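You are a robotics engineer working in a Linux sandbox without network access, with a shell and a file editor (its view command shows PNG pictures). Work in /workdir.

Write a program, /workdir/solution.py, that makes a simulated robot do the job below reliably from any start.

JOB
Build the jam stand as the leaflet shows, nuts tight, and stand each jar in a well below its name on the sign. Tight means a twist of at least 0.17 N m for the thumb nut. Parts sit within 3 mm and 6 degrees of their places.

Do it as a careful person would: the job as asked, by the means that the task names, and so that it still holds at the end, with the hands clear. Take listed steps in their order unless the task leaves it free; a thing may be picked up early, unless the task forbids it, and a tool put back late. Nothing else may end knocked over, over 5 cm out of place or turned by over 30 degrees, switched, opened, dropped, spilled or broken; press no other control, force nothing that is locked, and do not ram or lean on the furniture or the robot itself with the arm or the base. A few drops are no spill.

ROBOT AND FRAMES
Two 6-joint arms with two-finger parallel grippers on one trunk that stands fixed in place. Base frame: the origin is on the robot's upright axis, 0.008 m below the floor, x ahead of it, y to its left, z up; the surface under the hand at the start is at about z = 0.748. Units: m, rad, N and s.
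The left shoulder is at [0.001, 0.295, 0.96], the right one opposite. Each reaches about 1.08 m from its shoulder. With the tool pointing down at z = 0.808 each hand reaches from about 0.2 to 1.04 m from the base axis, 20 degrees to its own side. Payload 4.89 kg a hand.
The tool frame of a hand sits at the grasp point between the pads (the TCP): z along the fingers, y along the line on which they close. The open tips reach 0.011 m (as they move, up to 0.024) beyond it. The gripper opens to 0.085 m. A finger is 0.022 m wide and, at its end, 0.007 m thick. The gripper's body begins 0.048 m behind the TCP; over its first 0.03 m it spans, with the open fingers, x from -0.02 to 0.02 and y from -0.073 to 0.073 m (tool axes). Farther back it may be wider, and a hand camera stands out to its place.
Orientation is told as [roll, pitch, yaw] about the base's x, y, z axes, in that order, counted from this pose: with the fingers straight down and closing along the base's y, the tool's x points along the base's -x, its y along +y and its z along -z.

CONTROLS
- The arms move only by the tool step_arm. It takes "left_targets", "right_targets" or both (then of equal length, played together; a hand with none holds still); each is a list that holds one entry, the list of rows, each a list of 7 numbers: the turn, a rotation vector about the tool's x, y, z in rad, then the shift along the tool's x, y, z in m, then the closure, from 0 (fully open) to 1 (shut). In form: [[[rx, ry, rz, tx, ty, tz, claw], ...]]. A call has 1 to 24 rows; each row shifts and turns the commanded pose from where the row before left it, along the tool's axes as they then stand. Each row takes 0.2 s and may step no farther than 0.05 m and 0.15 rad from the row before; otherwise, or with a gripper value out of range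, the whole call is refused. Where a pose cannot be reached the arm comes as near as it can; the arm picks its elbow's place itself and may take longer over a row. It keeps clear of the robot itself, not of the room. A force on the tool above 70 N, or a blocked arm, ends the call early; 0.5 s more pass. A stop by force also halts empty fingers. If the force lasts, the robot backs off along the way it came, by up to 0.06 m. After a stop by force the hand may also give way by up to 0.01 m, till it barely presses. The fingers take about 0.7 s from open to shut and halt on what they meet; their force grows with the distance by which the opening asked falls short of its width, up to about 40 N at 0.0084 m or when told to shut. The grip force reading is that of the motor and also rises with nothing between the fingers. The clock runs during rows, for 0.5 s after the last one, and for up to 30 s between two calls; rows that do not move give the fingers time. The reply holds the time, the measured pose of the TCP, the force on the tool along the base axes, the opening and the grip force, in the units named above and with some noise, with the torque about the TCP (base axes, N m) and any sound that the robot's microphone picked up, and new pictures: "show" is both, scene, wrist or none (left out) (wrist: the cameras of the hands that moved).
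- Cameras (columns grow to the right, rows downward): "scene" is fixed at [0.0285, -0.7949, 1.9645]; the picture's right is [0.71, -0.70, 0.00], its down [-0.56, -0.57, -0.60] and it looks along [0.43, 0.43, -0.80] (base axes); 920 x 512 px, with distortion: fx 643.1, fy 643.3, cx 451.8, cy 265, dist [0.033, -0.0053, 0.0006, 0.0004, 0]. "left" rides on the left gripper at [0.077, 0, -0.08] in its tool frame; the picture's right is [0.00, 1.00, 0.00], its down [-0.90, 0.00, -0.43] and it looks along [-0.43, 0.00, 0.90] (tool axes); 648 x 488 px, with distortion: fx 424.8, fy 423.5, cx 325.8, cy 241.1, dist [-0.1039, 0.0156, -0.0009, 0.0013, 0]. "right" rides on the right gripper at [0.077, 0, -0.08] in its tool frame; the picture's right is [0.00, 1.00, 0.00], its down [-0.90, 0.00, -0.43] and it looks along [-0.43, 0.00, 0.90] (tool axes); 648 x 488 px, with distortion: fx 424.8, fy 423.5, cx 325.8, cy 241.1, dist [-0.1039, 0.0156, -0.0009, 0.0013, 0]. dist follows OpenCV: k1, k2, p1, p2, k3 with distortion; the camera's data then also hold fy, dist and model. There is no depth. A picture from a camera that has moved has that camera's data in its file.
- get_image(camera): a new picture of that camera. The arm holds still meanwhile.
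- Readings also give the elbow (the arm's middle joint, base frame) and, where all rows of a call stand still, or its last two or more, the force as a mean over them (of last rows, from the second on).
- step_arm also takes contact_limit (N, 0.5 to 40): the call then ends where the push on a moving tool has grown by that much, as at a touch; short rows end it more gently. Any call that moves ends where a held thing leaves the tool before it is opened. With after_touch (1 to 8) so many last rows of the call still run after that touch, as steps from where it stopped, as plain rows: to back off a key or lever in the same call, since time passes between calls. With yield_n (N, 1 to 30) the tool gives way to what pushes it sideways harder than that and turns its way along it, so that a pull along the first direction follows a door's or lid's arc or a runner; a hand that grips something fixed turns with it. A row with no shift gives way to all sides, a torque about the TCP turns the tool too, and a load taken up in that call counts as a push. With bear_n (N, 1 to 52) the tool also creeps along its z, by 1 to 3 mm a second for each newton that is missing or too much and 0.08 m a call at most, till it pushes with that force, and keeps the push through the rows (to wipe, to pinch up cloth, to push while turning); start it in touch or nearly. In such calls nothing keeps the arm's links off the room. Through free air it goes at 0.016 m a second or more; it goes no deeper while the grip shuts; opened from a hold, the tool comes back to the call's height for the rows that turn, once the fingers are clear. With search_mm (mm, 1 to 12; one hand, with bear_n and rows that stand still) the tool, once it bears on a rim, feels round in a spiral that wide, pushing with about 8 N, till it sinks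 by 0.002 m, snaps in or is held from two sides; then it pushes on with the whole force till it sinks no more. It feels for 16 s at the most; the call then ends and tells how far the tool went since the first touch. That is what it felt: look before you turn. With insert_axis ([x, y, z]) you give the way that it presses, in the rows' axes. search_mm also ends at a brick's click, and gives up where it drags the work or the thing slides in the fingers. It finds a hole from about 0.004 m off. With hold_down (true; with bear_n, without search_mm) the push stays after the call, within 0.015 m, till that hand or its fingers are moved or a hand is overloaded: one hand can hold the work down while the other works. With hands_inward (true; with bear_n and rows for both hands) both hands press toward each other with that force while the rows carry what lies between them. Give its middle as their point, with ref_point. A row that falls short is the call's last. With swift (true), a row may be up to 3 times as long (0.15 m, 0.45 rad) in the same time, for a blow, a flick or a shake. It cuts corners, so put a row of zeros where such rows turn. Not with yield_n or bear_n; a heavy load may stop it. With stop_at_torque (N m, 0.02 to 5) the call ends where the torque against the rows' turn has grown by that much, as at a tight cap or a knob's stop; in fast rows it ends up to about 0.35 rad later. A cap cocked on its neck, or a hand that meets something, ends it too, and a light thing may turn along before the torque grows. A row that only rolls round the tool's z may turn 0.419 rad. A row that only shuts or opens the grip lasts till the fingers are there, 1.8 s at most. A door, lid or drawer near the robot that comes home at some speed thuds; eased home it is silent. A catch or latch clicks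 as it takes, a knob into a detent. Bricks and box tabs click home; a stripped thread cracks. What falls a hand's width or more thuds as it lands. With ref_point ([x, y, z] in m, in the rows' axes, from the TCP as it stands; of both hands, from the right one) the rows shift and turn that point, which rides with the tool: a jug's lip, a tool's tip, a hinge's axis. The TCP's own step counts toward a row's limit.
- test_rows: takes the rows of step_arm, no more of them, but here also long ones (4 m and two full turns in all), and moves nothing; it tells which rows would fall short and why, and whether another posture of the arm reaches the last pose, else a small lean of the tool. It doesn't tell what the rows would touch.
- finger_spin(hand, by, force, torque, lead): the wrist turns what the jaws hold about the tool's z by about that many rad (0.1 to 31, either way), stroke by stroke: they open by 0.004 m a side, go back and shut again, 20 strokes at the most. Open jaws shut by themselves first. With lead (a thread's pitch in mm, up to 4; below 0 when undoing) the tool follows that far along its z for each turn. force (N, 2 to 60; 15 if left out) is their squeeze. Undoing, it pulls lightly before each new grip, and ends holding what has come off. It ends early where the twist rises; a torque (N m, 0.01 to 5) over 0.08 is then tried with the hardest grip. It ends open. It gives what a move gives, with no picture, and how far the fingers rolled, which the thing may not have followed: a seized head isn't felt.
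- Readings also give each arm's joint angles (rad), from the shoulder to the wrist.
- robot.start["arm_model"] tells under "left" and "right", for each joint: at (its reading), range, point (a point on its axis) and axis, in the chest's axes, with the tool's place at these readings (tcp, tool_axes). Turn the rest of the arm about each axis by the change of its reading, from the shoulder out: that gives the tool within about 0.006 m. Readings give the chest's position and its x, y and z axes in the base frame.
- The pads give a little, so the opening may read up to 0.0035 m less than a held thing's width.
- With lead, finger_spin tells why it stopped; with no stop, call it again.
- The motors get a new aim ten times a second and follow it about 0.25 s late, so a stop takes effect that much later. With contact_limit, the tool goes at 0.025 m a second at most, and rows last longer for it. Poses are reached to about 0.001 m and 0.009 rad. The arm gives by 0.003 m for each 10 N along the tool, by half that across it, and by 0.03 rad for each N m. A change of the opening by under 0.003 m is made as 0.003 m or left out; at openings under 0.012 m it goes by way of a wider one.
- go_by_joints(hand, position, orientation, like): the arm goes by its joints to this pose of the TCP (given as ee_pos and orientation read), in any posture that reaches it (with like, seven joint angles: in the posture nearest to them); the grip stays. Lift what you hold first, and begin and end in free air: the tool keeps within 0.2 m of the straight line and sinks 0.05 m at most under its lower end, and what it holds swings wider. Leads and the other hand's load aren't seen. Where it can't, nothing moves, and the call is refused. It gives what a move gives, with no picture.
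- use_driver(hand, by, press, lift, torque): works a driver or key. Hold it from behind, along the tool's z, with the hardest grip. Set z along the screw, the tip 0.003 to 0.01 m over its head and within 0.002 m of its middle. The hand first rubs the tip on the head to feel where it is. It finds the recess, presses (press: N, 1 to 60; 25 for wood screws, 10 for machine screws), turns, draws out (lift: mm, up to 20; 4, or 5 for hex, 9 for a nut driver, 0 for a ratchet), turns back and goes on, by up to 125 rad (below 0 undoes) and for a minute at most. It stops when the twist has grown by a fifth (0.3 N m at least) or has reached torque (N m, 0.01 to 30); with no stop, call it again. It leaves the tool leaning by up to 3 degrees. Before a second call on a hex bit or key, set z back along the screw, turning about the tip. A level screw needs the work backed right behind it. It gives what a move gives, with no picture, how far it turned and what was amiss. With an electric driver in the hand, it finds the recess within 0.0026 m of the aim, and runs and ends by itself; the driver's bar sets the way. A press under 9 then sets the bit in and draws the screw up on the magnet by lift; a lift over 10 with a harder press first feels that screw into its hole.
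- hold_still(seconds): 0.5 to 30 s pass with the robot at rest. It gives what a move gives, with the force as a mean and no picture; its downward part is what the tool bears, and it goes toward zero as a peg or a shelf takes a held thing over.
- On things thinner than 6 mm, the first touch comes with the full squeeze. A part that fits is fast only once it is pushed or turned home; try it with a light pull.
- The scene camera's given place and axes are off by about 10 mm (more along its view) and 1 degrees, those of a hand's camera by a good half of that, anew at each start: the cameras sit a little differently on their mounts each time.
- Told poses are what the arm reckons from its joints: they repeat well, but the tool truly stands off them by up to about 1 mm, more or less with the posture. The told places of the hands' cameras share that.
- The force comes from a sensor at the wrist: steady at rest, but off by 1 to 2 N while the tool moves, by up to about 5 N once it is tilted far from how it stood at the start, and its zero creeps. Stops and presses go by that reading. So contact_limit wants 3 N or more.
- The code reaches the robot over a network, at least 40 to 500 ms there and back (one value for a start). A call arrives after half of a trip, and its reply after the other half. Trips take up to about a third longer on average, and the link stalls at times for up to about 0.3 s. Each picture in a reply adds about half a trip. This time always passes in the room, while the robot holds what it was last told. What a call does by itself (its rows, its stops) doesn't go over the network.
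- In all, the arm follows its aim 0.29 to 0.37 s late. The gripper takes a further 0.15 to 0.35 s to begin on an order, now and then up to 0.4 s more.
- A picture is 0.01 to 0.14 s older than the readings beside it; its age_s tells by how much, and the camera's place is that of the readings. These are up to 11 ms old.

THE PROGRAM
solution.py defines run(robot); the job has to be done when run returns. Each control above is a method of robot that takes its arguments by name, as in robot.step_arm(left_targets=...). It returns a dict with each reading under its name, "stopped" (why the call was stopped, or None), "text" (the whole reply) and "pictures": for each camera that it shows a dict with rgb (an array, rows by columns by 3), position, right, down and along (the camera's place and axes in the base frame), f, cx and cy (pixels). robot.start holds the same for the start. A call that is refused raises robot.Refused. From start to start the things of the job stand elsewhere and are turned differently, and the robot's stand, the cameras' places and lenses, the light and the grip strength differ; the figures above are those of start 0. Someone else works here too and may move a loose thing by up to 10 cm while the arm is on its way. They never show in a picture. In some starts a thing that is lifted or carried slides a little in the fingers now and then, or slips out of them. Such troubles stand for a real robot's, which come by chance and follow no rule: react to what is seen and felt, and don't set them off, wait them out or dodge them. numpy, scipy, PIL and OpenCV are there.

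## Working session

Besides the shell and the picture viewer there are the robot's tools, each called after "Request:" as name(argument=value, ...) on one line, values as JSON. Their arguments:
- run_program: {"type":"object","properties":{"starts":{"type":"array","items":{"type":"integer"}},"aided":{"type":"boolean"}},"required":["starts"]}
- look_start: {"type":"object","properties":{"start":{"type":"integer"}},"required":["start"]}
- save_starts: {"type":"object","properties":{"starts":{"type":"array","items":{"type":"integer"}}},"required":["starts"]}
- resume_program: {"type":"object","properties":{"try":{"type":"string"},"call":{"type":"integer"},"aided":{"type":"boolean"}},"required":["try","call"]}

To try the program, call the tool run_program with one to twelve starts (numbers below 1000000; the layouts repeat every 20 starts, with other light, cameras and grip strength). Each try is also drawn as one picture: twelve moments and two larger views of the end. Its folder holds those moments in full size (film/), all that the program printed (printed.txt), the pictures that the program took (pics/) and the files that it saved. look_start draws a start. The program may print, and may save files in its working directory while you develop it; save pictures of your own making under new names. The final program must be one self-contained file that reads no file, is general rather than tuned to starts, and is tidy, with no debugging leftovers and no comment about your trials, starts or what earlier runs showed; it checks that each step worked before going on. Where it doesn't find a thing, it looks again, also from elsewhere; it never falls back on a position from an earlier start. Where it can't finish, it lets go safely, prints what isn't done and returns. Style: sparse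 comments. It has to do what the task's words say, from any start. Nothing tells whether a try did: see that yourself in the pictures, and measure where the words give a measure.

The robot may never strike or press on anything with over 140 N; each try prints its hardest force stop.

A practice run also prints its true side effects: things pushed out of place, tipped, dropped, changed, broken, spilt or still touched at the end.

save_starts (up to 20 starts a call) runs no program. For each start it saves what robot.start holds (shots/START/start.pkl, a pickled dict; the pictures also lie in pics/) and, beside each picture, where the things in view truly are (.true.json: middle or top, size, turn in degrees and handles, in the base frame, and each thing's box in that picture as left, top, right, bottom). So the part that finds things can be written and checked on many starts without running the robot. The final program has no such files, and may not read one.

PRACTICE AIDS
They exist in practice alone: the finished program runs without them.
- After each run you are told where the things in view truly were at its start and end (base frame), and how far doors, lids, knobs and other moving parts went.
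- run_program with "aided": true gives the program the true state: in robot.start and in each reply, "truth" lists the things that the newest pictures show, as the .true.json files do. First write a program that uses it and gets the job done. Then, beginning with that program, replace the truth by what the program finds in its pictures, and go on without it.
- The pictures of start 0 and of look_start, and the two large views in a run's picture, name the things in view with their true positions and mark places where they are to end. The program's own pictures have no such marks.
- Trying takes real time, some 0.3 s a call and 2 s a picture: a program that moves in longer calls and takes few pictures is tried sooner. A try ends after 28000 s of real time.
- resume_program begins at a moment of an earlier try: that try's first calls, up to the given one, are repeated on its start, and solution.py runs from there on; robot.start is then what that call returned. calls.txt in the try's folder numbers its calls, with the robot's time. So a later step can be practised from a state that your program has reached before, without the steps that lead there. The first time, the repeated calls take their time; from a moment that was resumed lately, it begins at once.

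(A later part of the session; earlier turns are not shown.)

```bash
cd /workdir && cat src/j_job.py src/e_arm.py
```

```text
# ---------------------------------------------------------------- the job

class Job:
    def __init__(self, robot):
        self.robot, self.room = robot, Room(robot)
        self.planner, self.handler = Planner(self.room), Handler(self.room)
        self.jams, self.plan = JAMS, None

    def read_face(self, part, sight, reader):
        """Reads the marked face of a part and turns the part's frame to suit.
        Sight is the heading, in that frame, along which the face is seen."""
        room, views = self.room, []
        if np.cos(yaw_of(part.T) + sight) < 0:
            part.T = part.T @ HALF_TURN
        arm = room.nearer_arm(part.middle)
        for _ in range(2):
            target = apply(part.T, part.shape.middle - yawed(sight)[:3, 0] * part.shape.high)
            for aside, slant in ((0, 35), (0, 22), (40, 40), (-40, 40)):
                heading = wrap(yaw_of(part.T) + sight + aside * DEG)
                views += room.look_round(arm, [(target, heading, slant * DEG, 0.33)])
                reading = reader(part, views, room.scene)
                if reading:
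                    return reading
            part.T = part.T @ HALF_TURN
        raise Trouble(f"the front of the {part.kind} cannot be made out")

    def prepare(self):
        room = self.room
        room.survey()
        self.read_face(room.plinth, 0, shows_label)
        for kind in KIT:
            room.find_missing(kind)
        for part in room.loose:
            if part.kind == "sign":
                self.jams = self.read_face(part, -np.pi / 2, read_sign)
            if part.kind in ("sign", "cheek") and part.T[2, 3] > room.floor + 0.0025:
                offset = (0, 0.02 * (part.kind == "sign"), -0.005)
                room.racks.append(Part(part.kind + " rack", part.T @ pose(offset)))

    def slot(self, side):
        plinth = self.room.plinth.T
        return plinth @ pose(np.array([0, SIDE[side] * np.sign(plinth[1, 1]) * SPAN, 20 - SLOT[2]]) * MM)

    def on_cheek(self, side, x, z):
        return self.room.stand[f"{side} cheek"].T @ pose(np.array([x, 0, z]) * MM)

    def across(self, x, z):
        a, b = (self.on_cheek(side, x, z)[:3, 3] for side in HANDS)
        along = (a - b) * np.sign(self.room.plinth.T[1, 1])
        return pose((a + b) / 2) @ yawed(np.arctan2(along[1], along[0]))

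    def well(self, level, jam):
        x = WELLS[self.jams.index(jam)]
        return self.room.stand[f"{level} shelf"].T @ pose(np.array([x, 0, 14 - WELL[1]]) * MM)

    def steps(self):
        """The leaflet's steps: a name, the kind of part, and a function that tells its place."""
        steps = [(f"{side} cheek", "cheek", partial(self.slot, side)) for side in HANDS]
        sunk = NOTCH[2] + HALVING[1]
        steps.append(("rail", "rail", partial(self.across, -NOTCH[0], STEPS[0] - sunk)))
        for level, x, z in zip(("lower", "upper"), STUDS, STEPS):
            steps.append((f"{level} shelf", "shelf", partial(self.across, x, z)))
            steps += [(f"{level} {side} nut", "nut", partial(self.on_cheek, side, x, z + 14)) for side in HANDS]
        steps.append(("sign", "sign", partial(self.across, NOTCH[0], 135 - sunk)))
        for level in ("upper", "lower"):
            steps += [(f"{level} {jam} jar", jam, partial(self.well, level, jam)) for jam in JAMS]
        return steps

    def choose(self, kind, place):
        """A plan that takes a part of the kind to its place or, failing that, to where it can be grasped anew."""
        room, planner = self.room, self.planner
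        parts = [part for part in room.loose if part.kind == kind]
        if not parts:
            raise Trouble(f"no {kind} is to be seen")
        plan = min(planner.best(part, place, upright=kind == "nut") for part in parts)
        if plan.cost > 40:
            for part in parts:
                if kind == "cheek" and "left cheek" not in room.stand:
                    halt = partial(self.slot, "right")
                else:
                    halt = planner.free_spot(part).copy
                first = planner.best(part, halt)
                origin, part.T = part.T, halt()
                first.cost += 25 + planner.best(part, place, upright=kind == "nut").cost
                plan, part.T = min(plan, first), origin
        if plan.cost == np.inf:
            raise Lost(parts[0], "cannot be grasped where it lies")
        note("==", kind, plan.arm.hand, "cost %.1f tilt %.0f" % (plan.cost, np.arcsin(plan.grip[2, 0]) / DEG), plan.grip[:3, 3] / MM, "relay" * (plan.place is not place), "t", plan.arm.reply["time"])
        return plan

    def install(self, name, kind, place):
        room, handler = self.room, self.handler
        for _ in range(3):
            if not any(arm.load for arm in room.arms):
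                self.plan = self.choose(kind, place)
                handler.pick(self.plan)
            plan = self.plan
            if plan.place()[2, 3] < room.floor + 0.003:
                handler.set_down(plan.arm, plan.place() @ plan.put)
                continue
            handler.put(plan)
            if plan.place is place:
                room.loose.remove(plan.part)
                room.stand[name] = plan.part
                return

    def retrieve(self, part, name, place):
        """Looks for a lost part: in its place, round where it was last, then all over the table."""
        room, near = self.room, part.middle
        for arm in room.arms:
            arm.load = None
            if norm(arm.T[:3, 3] - near) < 0.2:
                arm.set_fingers(max(arm.opening, part.shape.width) + SLACK * (arm.claw == 1))
                self.handler.release(arm)
        arm = room.nearer_arm(near)
        target = np.r_[near[:2], room.floor + 0.03]
        views = room.look_round(arm, [(target, -arm.side * heading * DEG, slant * DEG, 0.44)
                                      for heading, slant in ((20, 10), (85, 35), (-15, 40))])
        note(keep("lost_%d" % _calls[0], (part.kind, part.T, pack(views), [(p.kind, p.T) for p in room.scene if p is not part], room.floor, room.table)))
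        if views and norm((near - place()[:3, 3])[:2]) < 0.03 and part.kind != "nut":
            if room.seated(part, place(), views):
                room.stand[name] = part
                return
        if views:
            region = near[:2] + 0.22 * SQUARE
            room.loose += find_fallen(part.kind, views, room.scene, region, room.floors)

    def complete(self, name, kind, place):
        """Carries out one step, and tries again where it goes wrong."""
        room, lost = self.room, None
        for attempt in range(7):
            try:
                if lost:
                    part, lost = lost, None
                    room.loose.remove(part)
                    self.retrieve(part, name, place)
                if attempt:
                    room.find_missing(kind)
                if name not in room.stand:
                    self.install(name, kind, place)
            except (Trouble, self.robot.Refused) as trouble:
                print(f"{name}: {trouble}")
                note("!!", name, trouble)
                lost = getattr(trouble, "part", None)
            if name in room.stand:
                return
        raise Stuck(f"the {name} could not be fitted")

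    def withdraw(self):
        """Sets down whatever is still held and takes both hands clear."""
        room = self.room
        for arm in sorted(room.arms, key=lambda arm: arm.load is None):
            try:
                if arm.load:
                    self.handler.set_down(arm, self.planner.free_spot(arm.load))
                room.park(arm)
            except (Trouble, self.robot.Refused) as trouble:
                print(trouble)


def run(robot):
    job = Job(robot)
    try:
        job.prepare()
        for step in job.steps():
            note(checkpoint(job, step[0]))
            job.complete(*step)
    except (Stuck, Trouble, robot.Refused) as trouble:
        print(f"Stopped: {trouble}")
    job.withdraw()
    undone = [name for name, _, _ in job.steps() if name not in job.room.stand]
    print("Not done: " + ", ".join(undone) if undone else "The stand is built and stocked.")


# ---------------------------------------------------------------- moving an arm

class Trouble(Exception):
    """A step did not go as planned; it may be tried again."""


class Lost(Trouble):
    """A part is no longer where it was known to be."""

    def __init__(self, part, message):
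        super().__init__(f"the {part.kind} {message}")
        self.part = part


class Stuck(Exception):
    """The job cannot go on."""


class Arm:
    def __init__(self, robot, hand):
        self.robot, self.hand, self.side, self.reply = robot, hand, SIDE[hand], robot.start
        self.camera = Camera(inverse(self.T) @ told_pose(robot.start["pictures"][hand]))
        self.home = pose((0.45, self.side * 0.6, 1.1)) @ TOOL_DOWN
        self.aim, self.claw = self.T, 0.0
        self.load = self.grip = None

    def read(self, name):
        return np.array(self.reply[f"{self.hand}_{name}"], float)

    @property
    def T(self):
        return pose(self.read("ee_pos"), Rotation.from_euler("xyz", self.read("orientation")).as_matrix()) @ TOOL_DOWN

    @property
    def opening(self):
        return float(self.read("opening"))

    @property
    def wrench(self):
        return np.r_[self.read("contact_force"), self.read("moment")]

    def accept(self, reply, aim=None):
        """Takes in a reply's readings, and notices when the load has gone."""
        self.reply = reply
        self.aim = self.T if aim is None or reply["stopped"] else aim
        if self.load:
            self.load.T = self.T @ inverse(self.grip)
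            if self.opening < self.load.shape.width - 0.0048:
                part, self.load = self.load, None
                raise Lost(part, "slipped out of the fingers")
        return reply["stopped"]

    def play(self, poses, rest=1, **options):
        """Runs one row for each pose; returns why the arm was stopped, if it was."""
        poses = [self.aim, *poses]
        poses += poses[-1:] * rest
        for first in range(0, len(poses) - 1, 24):
            batch = poses[first:first + 25]
            steps = [inverse(A) @ B for A, B in zip(batch, batch[1:])]
            rows = [np.r_[turn_of(step), step[:3, 3], self.claw].round(7).tolist() for step in steps]
            if self.accept(self.robot.step_arm(**{f"{self.hand}_targets": [rows]}, **options), batch[-1]):
                break
        return self.reply["stopped"]

    def fly(self, poses, **options):
        """Plays poses that end in free air, where the commanded pose cannot lie far from the measured one."""
        stopped = self.play(poses, **options)
        lag = inverse(self.T) @ self.aim
        self.aim = self.T @ pose(np.clip(lag[:3, 3], -0.0008, 0.0008), np.clip(turn_of(lag), -0.007, 0.007))
        return stopped

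    def line(self, A, B, step=0.04):
        """Poses from A to B, one a row, that set off and arrive gently."""
        rough = between(self.hand, A, B, (0, 0.1))
        turn = 10 * norm(turn_of(inverse(rough[0]) @ rough[1]))
        count = int(np.ceil(max(norm(B[:3, 3] - A[:3, 3]) / step, turn / 0.125, 0.1)))
        shares = np.cumsum(np.r_[0.4, np.ones(count - 1), 0.45, 0.15]) / count if count > 1 else (1,)
        return [within_reach(self.hand, T) for T in between(self.hand, A, B, shares)]

    def slide(self, T, step=0.02, **options):
        return self.fly(self.line(self.aim, T, step), **options)

    def feel(self, T, limit=4, step=0.004):
        """Goes slowly in a straight line and stops at a touch."""
        return self.slide(T, step, contact_limit=limit)

    def nudge(self, *shifts):
        """Makes small shifts with a pause after each, and returns the force and moment at rest."""
        self.play([shifted(self.aim, shift) for shift in np.cumsum(shifts, 0).repeat(2, 0)], rest=3)
        return self.wrench

    def align(self, T, tolerance):
        """Goes to a pose with an exact heading: the wrist stops a little differently after each swing."""
        self.slide(T)
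        for attempt in range(10):
            miss = turn_of(T @ inverse(self.T))[2]
            if abs(miss) < tolerance + 0.0002 * attempt:
                break
            swings = (0.4 * miss + (-1) ** attempt * (0.015 + 0.0023 * attempt), 0.4 * miss)
            self.play([pose(self.aim[:3, 3], (yawed(angle) @ self.aim)[:3, :3]) for angle in swings])

    def set_fingers(self, opening):
        self.claw = float(np.clip(1 - opening / OPEN, 0, 1))
        self.play([], rest=2)

    def spin(self, by, torque):
        """Turns a nut, stroke by stroke; returns why that ended early, if it did."""
        reply = self.robot.finger_spin(hand=self.hand, by=by, force=15, torque=torque, lead=PITCH if by > 0 else -PITCH)
        stopped = self.accept(reply)
        self.claw = float(np.clip(1 - self.opening / OPEN, 0, 1))
        return stopped or ""

    def look(self):
        picture = self.robot.get_image(camera=self.hand)["pictures"][self.hand]
        return View(picture, self.camera, self.opening)

    def spheres(self):
        return Posture(self.hand, self.T).spheres(self.opening)
```

```bash
cd /workdir && cat src/a_geom.py src/b_shapes.py src/bb_body.py
```

```text
"""Builds the jam stand in the leaflet's order and stands the jars below their names."""
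import itertools
from functools import partial

import cv2
import numpy as np
from scipy import ndimage
from scipy.spatial import KDTree
from scipy.spatial.transform import Rotation

MM = 0.001
DEG = np.pi / 180
UP = np.array([0.0, 0.0, 1.0])
HANDS = ("left", "right")


# ---------------------------------------------------------------- poses

def pose(position=(0, 0, 0), turn=(0, 0, 0)):
    """A 4 x 4 pose from a position and a rotation vector or matrix."""
    T = np.eye(4)
    turn = np.asarray(turn, float)
    T[:3, :3] = turn if turn.ndim == 2 else cv2.Rodrigues(turn)[0]
    T[:3, 3] = position
    return T


def inverse(T):
    return pose(-T[:3, :3].T @ T[:3, 3], T[:3, :3].T)


def apply(T, points):
    return np.asarray(points, float) @ T[:3, :3].T + T[:3, 3]


def shifted(T, by):
    return pose(T[:3, 3] + by, T[:3, :3])


def yawed(angle):
    return pose(turn=(0, 0, angle))


def pitched(angle):
    return pose(turn=(0, angle, 0))


def turn_of(T):
    return Rotation.from_matrix(T[:3, :3]).as_rotvec()


def yaw_of(T):
    return np.arctan2(T[1, 0], T[0, 0])


def wrap(angle):
    return (angle + np.pi) % (2 * np.pi) - np.pi


def norm(v):
    return np.linalg.norm(v, axis=-1)


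def unit(v):
    return v / np.maximum(norm(v), 1e-12)[..., None]


def swing(a, b):
    """The smallest rotation vector that takes direction a to direction b."""
    axis = np.cross(a, b)
    return unit(axis) * np.arctan2(norm(axis), a @ b)


TOOL_DOWN = pose(turn=np.diag([-1.0, 1.0, -1.0]))
CAMERA_MOUNT = pose((0.077, 0, -0.08), np.array([[0, 1, 0], [-0.9028, 0, -0.43], [-0.43, 0, 0.9028]]).T)


def viewpoint(target, distance, heading, slant):
    """The tool pose whose camera sees the target along a heading, slanted from the vertical."""
    T = yawed(heading) @ pitched(25.5 * DEG - slant) @ TOOL_DOWN
    camera = T @ CAMERA_MOUNT
    return shifted(T, np.asarray(target) - distance * camera[:3, 2] - camera[:3, 3])


# ---------------------------------------------------------------- shapes of the parts (mm)

SPAN = 130.0                    # from the stand's middle to each cheek
SLOT = (90.6, 6.7, 12.0)        # half length, half width, depth
STEPS = (50.0, 100.0)           # heights of a cheek's two treads
STUDS = (-55.0, 21.0)
STUD = (3.0, 22.0)              # radius, length
PITCH = 1.0
RISERS = (-14.0, 62.0)
NOTCH = (76.0, 4.6, 15.0)       # a cheek's notches: from its middle, half width, depth
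HALVING = (6.7, 12.0)           # the notches of rail and sign: half width, depth
WELLS = (81.0, 27.0, -27.0, -81.0)
WELL = (22.1, 8.0)              # radius, depth
HOLE = 3.6
NUT = (12.4, 16.0, 3.25)         # radius, height, bore radius
JAR = (21.5, 48.0)              # radius, height
JAMS = ("strawberry", "apricot", "gooseberry", "blackberry")


class Shape:
    """A solid made of boxes and upright cylinders, with points along its edges."""

    def __init__(self, colour):
        self.colour = colour
        self.boxes, self.drums, self.rims, self.flanks = [], [], [], []

    def line(self, a, b, face1, face2, width1, width2, hollow=False):
        a, b = np.asarray(a, float), np.asarray(b, float)
        length = norm(b - a)
        count = int(max(2, min(length / 3, 6 + length / 12)))
        for t in np.linspace(2.5, length - 2.5, count):
            self.rims.append([*(a + t * unit(b - a)), *unit(b - a), *face1, *face2, width1, width2, hollow])

    def plate(self, cuts, lows, highs, thickness):
        """A plate in the x-z plane, made of upright strips side by side."""
        strips = list(zip(cuts, cuts[1:], lows, highs))
        self.boxes += [[(x0, -thickness / 2, lo), (x1, thickness / 2, hi)] for x0, x1, lo, hi in strips]
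        outline = [(x, 0, lo) for x0, x1, lo, _ in strips for x in (x0, x1)]
        outline += [(x, 0, hi) for x0, x1, _, hi in strips[::-1] for x in (x1, x0)]
        corners = np.array([p for p in outline if outline.count(p) == 1], float)
        sides = np.roll(corners, -1, 0) - corners
        y = np.array([0.0, 1.0, 0.0])
        faces = np.cross(y, unit(sides))
        for i, p in enumerate(corners):
            for out in (y, -y):
                start = p + out * thickness / 2
                self.line(start, start + sides[i], out, faces[i], min(highs) - min(lows), thickness)
            self.line(p - y * thickness / 2, p + y * thickness / 2, faces[i - 1], faces[i],
                      norm(sides[i - 1]), norm(sides[i]), hollow=sides[i] @ faces[i - 1] > 0)
        return self

    def circle(self, x, y, z, radius, top_width, wall_height, count, inward=False, under=False):
        for angle in (np.arange(count) + 0.5) * 2 * np.pi / count:
            out = np.array([np.cos(angle), np.sin(angle), 0])
            self.rims.append([*((x, y, z) + radius * out), *np.cross(UP, out), *(-UP if under else UP),
                              *(-out if inward else out), top_width, wall_height, False])
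        return self

    def drum(self, x, y, radius, low, high, outline=()):
        self.drums.append((x, y, radius, low, high))
        self.flanks += [(x, y, z, radius) for z in outline]
        return self

    def finish(self):
        self.boxes = np.array(self.boxes, float).reshape(-1, 2, 3) * MM
        self.drums = np.array(self.drums, float).reshape(-1, 5) * MM
        self.flanks = np.array(self.flanks, float).reshape(-1, 4) * MM
        self.rims = np.array(self.rims, float)
        self.rims[:, [0, 1, 2, 12, 13]] *= MM
        self.high = self.rims[:, :3].max(0)
        self.low = self.high * (-1, -1, 0)
        self.middle = (self.low + self.high) / 2
        self.radius = norm(self.high - self.middle)
        self.width = 2 * self.high[1]
        self.round = len(self.boxes) == 0
        spots = np.random.default_rng(0).uniform(self.low, self.high, (4000, 3))
        lid = JAR[1] * MM - 0.009 if self.colour in JAMS else 0
        self.core = spots[(self.distance(spots) < -0.002) & (spots[:, 2] > lid)][:120]
        return self

    def distance(self, points):
        """Signed distance of points, given in the shape's frame, from its surface."""
        result = np.full(points.shape[:-1], np.inf)
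        for low, high in self.boxes:
            q = np.maximum(low - points, points - high)
            result = np.minimum(result, norm(np.maximum(q, 0)) + np.minimum(q.max(-1), 0))
        for x, y, radius, low, high in self.drums:
            q = np.stack([norm(points[..., :2] - (x, y)) - radius,
                          np.maximum(low - points[..., 2], points[..., 2] - high)], -1)
            result = np.minimum(result, norm(np.maximum(q, 0)) + np.minimum(q.max(-1), 0))
        return result

    def hides(self, eye, points, margin):
        """Which of the points lie behind the shape, grown by a margin, as seen from the eye."""
        rays = points - eye + 1e-12
        hidden = boxes_hide(self.boxes, eye, rays, margin)
        for x, y, radius, low, high in self.drums:
            off = eye[:2] - (x, y)
            a, b = (rays[:, :2] ** 2).sum(1), rays[:, :2] @ off
            square = b * b - a * (off @ off - (radius + margin) ** 2)
            root = np.sqrt(np.maximum(square, 0))
            ends = (np.array([[low - margin], [high + margin]]) - eye[2]) / rays[:, 2]
            enter = np.maximum((-b - root) / a, ends.min(0))
            leave = np.minimum((-b + root) / a, ends.max(0))
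            hidden |= (square > 0) & (enter < np.minimum(leave, 1)) & (leave > 0)
        return hidden


def boxes_hide(boxes, eye, rays, margin):
    hidden = np.zeros(len(rays), bool)
    for low, high in boxes:
        a, b = (low - margin - eye) / rays, (high + margin - eye) / rays
        enter, leave = np.minimum(a, b).max(1), np.maximum(a, b).min(1)
        hidden |= (enter < np.minimum(leave, 1)) & (leave > 0)
    return hidden


def make_shapes():
    """Each frame lies in the middle of the underside. The plinth's and a cheek's x run from front to back;
    the x of rail, shelf and sign runs along them, and the sign's names face its +y."""
    plinth = Shape("walnut").plate((-100, 100), (0,), (20,), 320)
    length, width, depth = SLOT
    for y, s in itertools.product((-SPAN, SPAN), (-1, 1)):
        plinth.line((-length, y + s * width, 20), (length, y + s * width, 20), UP, (0, -s, 0), 20, 1000)
        plinth.line((s * length, y - width, 20), (s * length, y + width, 20), UP, (-s, 0, 0), 10, 1000)

    at, half, depth = NOTCH
    cheek = Shape("beech").plate(
        (-90, -at - half, -at + half, *RISERS, at - half, at + half, 90), (0,) * 7,
        (STEPS[0], STEPS[0] - depth, STEPS[0], STEPS[1], 135, 135 - depth, 135), 12)
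    for x, z in zip(STUDS, STEPS):
        cheek.drum(x, 0, STUD[0], z, z + STUD[1])

    half, depth = HALVING
    cuts = (-144, -SPAN - half, -SPAN + half, SPAN - half, SPAN + half, 144)
    rail = Shape("pine").plate(cuts, (0, depth, 0, depth, 0), (26,) * 5, 8)
    sign = Shape("blue").plate(cuts, (0, depth, 0, depth, 0), (85,) * 5, 8)

    shelf = Shape("beech").plate((-150, 150), (0,), (14,), 58)
    for x in WELLS:
        shelf.circle(x, 0, 14, WELL[0], 7, 1000, 24, inward=True)
    for x in (-SPAN, SPAN):
        shelf.circle(x, 0, 14, HOLE, 15, 1000, 12, inward=True)

    radius, height, bore = NUT
    nut = Shape("brass").drum(0, 0, radius, 0, height, outline=(6, 8.5, 11, 13.5))
    nut.circle(0, 0, height, radius, 9, height, 28).circle(0, 0, height, bore, 9, 1000, 12, inward=True)
    nut.circle(0, 0, 4.8, radius, 9, height, 12, under=True)

    shapes = dict(plinth=plinth, cheek=cheek, rail=rail, sign=sign, shelf=shelf, nut=nut)
    radius, height = JAR
    for jam in JAMS:
        jar = Shape(jam).drum(0, 0, radius, 0, height, outline=(4, 7, 28, 30, 41, 43, 45))
        jar.circle(0, 0, height - 0.3, radius - 0.5, 40, 10, 36)
        shapes[jam] = jar.circle(0, 0, 1, radius - 0.5, 40, 8, 16, under=True)
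    shapes["cheek rack"] = Shape("pine").plate((-60, 60), (0,), (21,), 40)
    shapes["sign rack"] = Shape("pine").plate((-60, 60), (0,), (15,), 70)
    return {kind: shape.finish() for kind, shape in shapes.items()}


SHAPES = make_shapes()


class Part:
    def __init__(self, kind, T):
        self.kind, self.shape, self.T = kind, SHAPES[kind], T

    @property
    def middle(self):
        return apply(self.T, self.shape.middle)

    def distance(self, points):
        return self.shape.distance(apply(inverse(self.T), points))


# ---------------------------------------------------------------- the robot's own body

SIDE = dict(left=1, right=-1)
OPEN = 0.085
FULL_STRETCH = 0.8135
FULL_ROLL = 169 * DEG


def tip_reach(opening):
    """How far the finger tips stand beyond the TCP; the fingers swing on links as they close."""
    return np.sqrt(0.0571 ** 2 - (opening / 2 - 0.005) ** 2) - 0.0327


def hand_spheres(opening):
    """Centres in the tool frame and radii of spheres that fill the fingers, the hand and its camera."""
    half, tip = opening / 2 / MM, tip_reach(opening) / MM
    shut = 1 - opening / OPEN
    finger = [(x, half + 3.5, tip - 3.2, 3.8) for x in (-7.8, 0, 7.8)]
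    finger += [(x, half + 10.5, tip - back, 4.7) for x in (-7, 0, 7) for back in (12, 20, 28, 36)]
    knee, hip = np.array([half + 24, tip - 52]), np.array([60 - 7 * shut, -87 + 24 * shut])
    finger += [(x, *p, 7) for x in (-7, 7) for p in (knee + (-8, 8), *np.linspace(knee, hip, 5))]
    finger += [(x, 0.5 * half + 11, -54, 10) for x in (-10, 10)]
    spheres = [(x, side * y, z, r) for x, y, z, r in finger for side in (-1, 1)]
    spheres += [(0, y, -83, 22) for y in (-25, 0, 25)] + [(0, 0, -z, 42) for z in range(120, 290, 32)]
    spheres += [(83, y, -94, 17) for y in (-10, 10)] + [(62, 0, -122, 20)]
    return np.array(spheres) * MM


class Posture:
    """How an arm stands for each of a stack of tool poses."""

    def __init__(self, hand, poses):
        self.poses, side = np.asarray(poses), SIDE[hand]
        self.shoulder = np.array([0.06, side * 0.42, 0.96])
        x, z = self.poses[..., :3, 0], self.poses[..., :3, 2]
        wrist = self.poses[..., :3, 3] - 0.242 * z - self.shoulder
        self.pan = np.arctan2(wrist[..., 1], wrist[..., 0])
        self.pan += side * np.arcsin(np.minimum(0.134 / norm(wrist[..., :2]), 1))
        self.ahead = np.stack([np.cos(self.pan), np.sin(self.pan), 0 * self.pan], -1)
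        self.outward = side * np.cross(UP, self.ahead)
        self.link = side * unit(np.cross(z, self.outward))
        self.joint = wrist - 0.1 * self.link
        self.stretch = np.hypot((self.joint * self.ahead).sum(-1), self.joint[..., 2])
        self.roll = np.arctan2((x * np.cross(z, self.link)).sum(-1), -(x * self.link).sum(-1))
        self.possible = (self.stretch < FULL_STRETCH) & ((self.joint * self.ahead).sum(-1) > 0.2)
        self.possible &= (abs(self.roll) < FULL_ROLL) & (abs((z * self.outward).sum(-1)) < 0.8)

    def spheres(self, opening):
        """Centres and radii of spheres that fill the hand, the wrist and the forearm."""
        hand = hand_spheres(opening)
        centres = hand[:, :3] @ self.poses[..., :3, :3].swapaxes(-1, -2) + self.poses[..., None, :3, 3]
        bend = np.arccos(np.clip((self.stretch ** 2 + 0.392 ** 2 - 0.425 ** 2) / (2 * 0.392 * self.stretch), -1, 1))
        slope = (bend - np.arcsin(self.joint[..., 2] / self.stretch))[..., None]
        back = UP * np.sin(slope) - self.ahead * np.cos(slope)
        offsets = [0.05 * self.link, -0.02 * self.link] + [d * self.outward for d in (0.05, 0.1, 0.15)]
        offsets += [0.127 * self.outward + d * back for d in np.arange(0.06, 0.4, 0.06)]
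        arm = np.stack(offsets, -2) + (self.shoulder + self.joint)[..., None, :]
        return np.concatenate([centres, arm], -2), np.r_[hand[:, 3], np.full(len(offsets), 0.048)]


def within_reach(hand, T):
    """The pose, drawn toward the shoulder if the arm cannot stretch so far."""
    for _ in range(3):
        posture = Posture(hand, T)
        T = shifted(T, -posture.ahead * max(0, posture.stretch - FULL_STRETCH))
    return T


def between(hand, A, B, shares):
    """Poses on the way from A to B; the wrist rolls the way round that its stop leaves free."""
    ends = []
    for T in (A, B):
        lean, posture = swing(-UP, T[:3, 2]), Posture(hand, T)
        spin, unwound = yaw_of(pose(turn=-lean) @ T @ TOOL_DOWN), posture.pan + posture.roll
        ends.append(np.r_[T[:3, 3], lean, unwound + wrap(spin - unwound)])
    steps = ends[0] + np.outer(shares, ends[1] - ends[0])
    return [pose(step[:3], step[3:6]) @ yawed(step[6]) @ TOOL_DOWN for step in steps]


def gaps_to(parts, centres, radii, far=0.06):
    """For each sphere the gap to the nearest of the parts, up to far."""
    flat, sizes = centres.reshape(-1, 3), np.broadcast_to(radii, centres.shape[:-1]).ravel()
    gaps = np.full(len(flat), far)
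    for part in parts:
        local = apply(inverse(part.T), flat)
        near = np.ones(len(flat), bool)
        for axis in range(3):
            near &= abs(local[:, axis]) < part.shape.high[axis] + sizes + far
        gaps[near] = np.minimum(gaps[near], part.shape.distance(local[near]) - sizes[near])
    return gaps.reshape(centres.shape[:-1])
```

```bash
cd /workdir && cat src/f_room.py src/g_plan.py
```

```text
# ---------------------------------------------------------------- the room: what is where, and ways through it

KIT = dict(plinth=1, shelf=2, strawberry=2, gooseberry=2, blackberry=2, cheek=2, sign=1, rail=1, apricot=2, nut=4)
RACKED = ("cheek", "sign", "rail")
HALF_TURN = yawed(np.pi)
SQUARE = np.array([(-1, -1), (1, -1), (1, 1), (-1, 1)])


class Room:
    def __init__(self, robot):
        self.arms = [Arm(robot, hand) for hand in HANDS]
        self.floor, self.table = 0.745, WORKSPACE
        self.stand, self.loose, self.racks = {}, [], []
        self.clutter, self.sweeps = KDTree(np.zeros((1, 3))), 0

    @property
    def scene(self):
        return [*self.stand.values(), *self.loose, *self.racks]

    @property
    def plinth(self):
        return self.stand["plinth"]

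    @property
    def frame(self):
        return [part for part in self.stand.values() if not part.shape.round]

    @property
    def floors(self):
        """The heights of the surfaces that a fallen part may lie on."""
        boards = [part for part in self.stand.values() if part.kind in ("plinth", "shelf")]
        return [self.floor] + [part.T[2, 3] + part.shape.high[2] for part in boards]

    def nearer_arm(self, point):
        """The arm on the point's side; the other one is taken out of its way."""
        arm = self.arms[int(point[1] < 0)]
        self.park(self.other(arm))
        return arm

    def other(self, arm):
        return self.arms[arm is self.arms[0]]

    def gaps(self, centres, radii, without=None):
        """For each pose the least gap from its spheres to the parts or the table, and to anything else."""
        known = gaps_to([part for part in self.scene if part is not without], centres, radii)
        known = np.minimum(known, centres[..., 2] - radii - self.floor + np.where(radii < 0.005, 0.005, 0))
        unknown = self.clutter.query(centres, distance_upper_bound=0.12)[0] - radii - 0.01
        return known.min(-1), np.minimum(unknown.min(-1), 0.06)

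    def gap_to_other(self, arm, centres, radii):
        others, sizes = self.other(arm).spheres()
        large = sizes > 0.006
        return np.min([(norm(centres - c) - radii - r).min(-1) for c, r in zip(others[large], sizes[large])], 0)

    def route(self, arm, goal):
        """The poses of the lowest clear way to a goal: up, across and down. None if there is no way."""
        start, best, best_gap = arm.aim, None, -np.inf
        for height in np.arange(min(start[2, 3], goal[2, 3]), max(self.floor + 0.5, start[2, 3] + 0.01), 0.025):
            A, B = (shifted(T, max(0, height - T[2, 3]) * UP) for T in (start, goal))
            across = [within_reach(arm.hand, A), *arm.line(A, B)]
            centres, radii = Posture(arm.hand, across).spheres(arm.opening)
            if arm.load:
                points = apply(inverse(arm.grip), arm.load.shape.rims[::2, :3])
                centres = np.concatenate([centres, [apply(T, points) for T in across]], 1)
                radii = np.r_[radii, 0.006 + 0.15 * norm(points)]
            known, unknown = self.gaps(centres, radii, arm.load)
            known = min(known.min(), self.gap_to_other(arm, centres, radii).min())
            gap = min(known, 0.028 + (unknown.min() - min(unknown[0], unknown[-1], 0.024)) / 3)
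            if known > 0.005 and gap > best_gap + 0.001:
                best, best_gap = arm.line(start, A) + across[1:] + arm.line(B, goal), gap
            if best_gap > 0.025:
                break
        return best

    def travel(self, arm, goal):
        if norm(arm.T - goal).max() < 0.02 and norm(arm.T[:3, 3] - goal[:3, 3]) < 0.005:
            return
        poses = self.route(arm, goal)
        if poses is None:
            raise Trouble(f"there is no clear way for the {arm.hand} arm")
        if arm.fly(poses) or norm(arm.T[:3, 3] - poses[-1][:3, 3]) > 0.015:
            note(arm.reply["text"][-500:])
            raise Trouble(f"the {arm.hand} arm was stopped on its way")

    def park(self, arm):
        self.travel(arm, arm.home)

    def look(self, arm):
        view = arm.look()
        view.mask_spheres(*self.other(arm).spheres())
        return view

    def observe(self, arm, target, heading, slant, distance, unlike=()):
        """A picture of a target from a clear place near the one wished for, or None."""
        options = np.array(list(itertools.product(heading + DEG * np.arange(-90, 91, 15),
                                                  np.clip(slant + DEG * np.array([-12, 0, 12, 24]), 0, 68 * DEG),
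                                                  distance * np.array([1, 1.2, 1.45]))))
        poses = np.array([viewpoint(target, d, h, s) for h, s, d in options])
        posture = Posture(arm.hand, poses)
        spheres = posture.spheres(OPEN)
        known, unknown = self.gaps(*spheres)
        cost = (((options - (heading, slant, distance)) / (25 * DEG, 15 * DEG, 0.08)) ** 2).sum(1)
        cost += 300 * np.maximum(0.04 - unknown, 0)
        sight = unit((poses @ CAMERA_MOUNT)[:, :3, 3] - target)
        for view in unlike:
            cost += 40 * np.maximum(sight @ unit(view.eye - target) - 0.8, 0)
        ray = target + sight[:, None] * np.linspace(0.1, distance, 6)[:, None]
        cost += 10 * (self.gap_to_other(arm, ray, 0.02) < 0)
        cost[~posture.possible | (posture.stretch > 0.806) | (known < 0.04) | (self.gap_to_other(arm, *spheres) < 0.06)] = np.inf
        for index in np.argsort(cost)[:4]:
            if np.isfinite(cost[index]) and self.route(arm, poses[index]):
                self.travel(arm, poses[index])
                if arm.claw:
                    arm.set_fingers(OPEN)
                return self.look(arm)
        return None

    def look_round(self, arm, wishes):
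        views = []
        for wish in wishes:
            views += filter(None, [self.observe(arm, *wish, unlike=views)])
        return views

    def sweep(self, slant=0.0):
        """Pictures that cover the whole table."""
        views = []
        for arm in self.arms:
            self.park(self.other(arm))
            arm.set_fingers(OPEN)
            s = arm.side
            for x, y, heading, lean in ((0.66, 0.05, 0, 14), (0.87, 0.05, -20, 28), (0.87, 0.28, 0, 28),
                                        (0.87, 0.5, 20, 28), (0.66, 0.3, 0, 14), (0.66, 0.52, 0, 14)):
                goal = viewpoint((x, s * y, self.floor), 0.52, s * heading * DEG, lean * DEG + slant)
                self.travel(arm, within_reach(arm.hand, goal))
                views.append(arm.look())
        return views

    def survey(self):
        """Finds the plinth, calibrates the cameras on it, then finds the other parts."""
        views = self.sweep()
        for arm in self.arms:
            arm.camera.balance([view for view in views if view.camera is arm.camera])
        self.table = table_outline(views, self.floor)
        plinth = next(guesses("plinth", views, self.table, self.floor, UPRIGHT), None)
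        if plinth is None:
            raise Trouble("the plinth is not to be seen")
        self.clutter = KDTree(clutter_points(views, [plinth], self.table, self.floor))
        for arm in self.arms[::-1]:
            s, facing = arm.side, yaw_of(plinth.T)
            target = apply(plinth.T, (-0.02, s * 0.1, 0.01))
            for heading, slant in ((-115, 25), (-60, 42), (0, 42), (50, 22)):
                views += self.look_round(arm, [(target, facing + s * heading * DEG, slant * DEG, 0.36)])
            self.park(arm)
        parts = [plinth]
        calibrate(parts, views, (16, 8, 4, 2), 15, by_colour=True)
        for _ in range(2):
            for arm in self.arms:
                own = [view for view in views if view.camera is arm.camera]
                search(parts, own, Freedom(own, 4, (0.4, 0.4, 0.3)), parts, 18)
            calibrate(parts, views, (2, 1))
        for view in views:
            view.free = view.mask_fingers()
        if evidence(plinth, views, parts) < 0.5:
            raise Trouble("the plinth could not be measured")
        for kind, number in list(KIT.items())[1:]:
            parts += find(kind, number, views, parts, self.table, plinth.T[2, 3] + 0.003 * (kind in RACKED))
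        calibrate(parts, views, (2, 1, 0.5))
        calibrate(parts, views, (0.7, 0.3), wobble=1)
        self.stand, self.loose, self.floor = dict(plinth=plinth), parts[1:], plinth.T[2, 3]
        self.clutter = KDTree(clutter_points(views, parts, self.table, self.floor))
        note("survey", [(p.kind, p.T[:3, 3].round(4).tolist(), round(evidence(p, views, parts), 2)) for p in parts])

    def find_missing(self, kind):
        """Searches the whole table again, from other angles, if a part of the kind is not accounted for."""
        def missing():
            return KIT[kind] - sum(part.kind == kind for part in self.scene)

        if missing():
            self.sweeps += 1
            views = self.sweep((0, -12, 12)[self.sweeps % 3] * DEG)
            for _ in range(missing()):
                self.loose += find_fallen(kind, views, self.scene, self.table, self.floors)

    def follow_stand(self, views):
        """Lays the stand, as far as it is built, on the views; finds it anew if it has been moved."""
        stand = list(self.stand.values())
        base, poses = self.plinth.T, [part.T for part in stand]
        region = base[:2, 3] + 0.13 * SQUARE
        others = (part.T for part in itertools.islice(guesses("plinth", views, region, self.floor, UPRIGHT), 3))
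        for T in itertools.chain([base], others):
            for part, old in zip(stand, poses):
                part.T = (T if T[:3, 0] @ base[:3, 0] > 0 else T @ HALF_TURN) @ inverse(base) @ old
            if T is not base:
                fit(self.frame, views, [resting(stand, 12, 0, 5)], self.scene, (12, 6, 3), by_colour=True)
            search(self.frame, views, resting(stand, 2, 0, 0.7), self.scene, 10)
            fit(self.frame, views, [resting(stand, 1, 0, 0.3)], self.scene)
            note("  stand", (self.plinth.T - base)[:2, 3] / MM, np.array([agreement(part, views, self.scene) for part in self.frame]))
            if np.mean(sorted(agreement(part, views, self.scene) for part in self.frame)[-3:]) > 0.5:
                return
        for part, old in zip(stand, poses):
            part.T = old
        raise Trouble("the stand is not where it was")

    def seated(self, part, place, views):
        """Whether the views show the part in its place on the stand."""
        part.T = place
        stand, scene = [*self.stand.values(), part], [*self.scene, part]
        freedoms = [resting([part], 0.4, 0.2, 0.15), resting(stand, 1, 0, 0.3)]
        fit(self.frame + [part], views, freedoms + [Freedom([view], 0.5, 0.05) for view in views], scene, (2, 1, 0.4))
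        note("  placed", (inverse(place) @ part.T)[:3, 3] / MM, "ev %.2f %.2f" % (agreement(part, views, scene), evidence(part, views, scene)))
        note(show("placed", views, self.frame + [part], scene))
        return agreement(part, views, scene) > 0.55


# ---------------------------------------------------------------- choosing a hand and a grasp

HOLDS = dict(  # where the pads' lowest corner goes on a part, x and z in mm, and the price of that hold
    cheek=((18, 64, 0), (18, 72, 2), (0, 64, 3), (40, 72, 5)),
    rail=((0, 14, 0), (0, 17, 1), (40, 15, 2), (-40, 15, 2)),
    sign=((0, 49, 0), (0, 61, 3), (25, 55, 5), (-25, 55, 5)),
    shelf=((0, 2, 0), (20, 2, 4), (-20, 2, 4), (40, 2, 12), (-40, 2, 12)),
    nut=((0, 3, 0),),
    **dict.fromkeys(JAMS, ((0, 14, 0), (0, 23, 2), (0, 32, 6))))
ENTRY = dict(cheek=0.012, rail=0.027, sign=0.027, shelf=0.022, nut=0.008, **dict.fromkeys(JAMS, 0.008))


class Plan:
    """An arm, its tool's pose on a part, where the part goes, and how it is turned when picked and when put."""

    def __init__(self, cost=np.inf, arm=None, part=None, grip=None, place=None, pick=None, put=None):
        self.cost, self.arm, self.part, self.grip = cost, arm, part, grip
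        self.place, self.pick, self.put = place, pick, put

    def __lt__(self, other):
        return self.cost < other.cost


def grasps(part):
    """Tool poses in the part's frame, closing across its y, each with its tilt and price."""
    pads = pose((0, 0, 0.011 - tip_reach(part.shape.width)))
    flips = (0, np.pi) if part.kind in ("cheek", "sign") else (0,)
    for (x, z, price), tilt, flip in itertools.product(HOLDS[part.kind], np.arange(-48, 49, 8) * DEG, flips):
        middle = np.array([x, 0, z + 11 * (np.cos(tilt) + abs(np.sin(tilt)))]) * MM
        yield pose(middle) @ pitched(tilt) @ yawed(flip) @ TOOL_DOWN @ pads, tilt, price + (tilt / (18 * DEG)) ** 2


def symmetries(part):
    count = 24 if part.shape.round else 1 if part.kind in ("cheek", "sign") else 2
    return [yawed(2 * np.pi * i / count) for i in range(count)]


def pick_variants(part):
    """The ways a part may stand when the fingers have closed on it, with prices. The rail stands so close
    to the sign that the hand has to lean it away, as far as its rack allows."""
    leans = (0, 10, -10) if part.kind == "rail" else (0,)
    return [(pose(0.005 * UP, (lean * DEG, 0, 0)) @ pose(-0.005 * UP) @ S, abs(lean))
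            for S in symmetries(part) for lean in leans]


class Planner:
    def __init__(self, room):
        self.room = room

    def prices(self, arm, part, poses, roll_weight=1):
        """How awkward each tool pose on a part is; infinite where it is out of reach or collides."""
        poses = np.array(poses)
        able = Posture(arm.hand, pose((ENTRY[part.kind] + 0.006) * UP) @ poses).possible
        prices = np.full(len(poses), np.inf)
        if able.any():
            posture = Posture(arm.hand, poses[able])
            known, unknown = self.room.gaps(*posture.spheres(part.shape.width + 0.007), without=part)
            strain = Posture(arm.hand, pose(0.08 * UP) @ poses[able]).stretch - 0.8
            prices[able] = (np.where(known > 0.0005, (np.maximum(0.009 - known, 0) / 0.002) ** 2, np.inf)
                            + (np.maximum(0.03 - unknown, 0) / 0.012) ** 2 + (np.maximum(strain, 0) / 0.012) ** 2
                            + roll_weight * (posture.roll / (100 * DEG)) ** 2)
        return prices

    def best(self, part, place, upright=False):
        """The best way to bring a part to a place in one grasp. Upright asks for a tool that can spin it there."""
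        picks, pick_prices = zip(*pick_variants(part))
        goal, puts, plan = place(), symmetries(part), Plan()
        body = hand_spheres(part.shape.width)
        body = body[body[:, 3] > 0.012]
        for grip, tilt, price in sorted(grasps(part), key=lambda grasp: grasp[2]):
            if (upright and abs(tilt) > DEG) or (part.shape.distance(apply(grip, body[:, :3])) < body[:, 3] + 0.005).any():
                continue
            for arm in self.room.arms:
                if price < plan.cost:
                    take = self.prices(arm, part, [part.T @ S @ grip for S in picks]) + pick_prices
                    if price + take.min() < plan.cost:
                        give = self.prices(arm, part, [goal @ S @ grip for S in puts], 6 if upright else 1)
                        plan = min(plan, Plan(price + take.min() + give.min(), arm, part, grip, place,
                                              picks[take.argmin()], puts[give.argmin()]))
        return plan

    def free_spot(self, part):
        """An open place on the table that both arms reach."""
        places = grid(WORKSPACE[::2], self.room.floor, 0.02).reshape(-1, 3)
        places = places[depth_in(self.room.table, places) > 0.05]
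        far = np.max([norm(places[:, :2] - (0.06, 0.42 * side)) for side in (-1, 1)], 0)
        best_score, best = -np.inf, None
        outline = part.shape.rims[::8, :3]
        for yaw in (0,) if part.shape.round else np.arange(0, np.pi, 15 * DEG):
            points = places[far < 0.95, None] + apply(yawed(yaw), outline)
            gap = gaps_to([other for other in self.room.scene if other is not part], points, 0, 0.08).min(1)
            gap = np.minimum(gap, np.minimum(self.room.clutter.query(points)[0], depth_in(self.room.table, points)).min(1))
            score = gap - 0.3 * np.maximum(far[far < 0.95] - 0.87, 0) - 0.02 * far[far < 0.95]
            if score.max() > best_score:
                best_score, best = score.max(), pose(places[far < 0.95][score.argmax()]) @ yawed(yaw)
        return best
```

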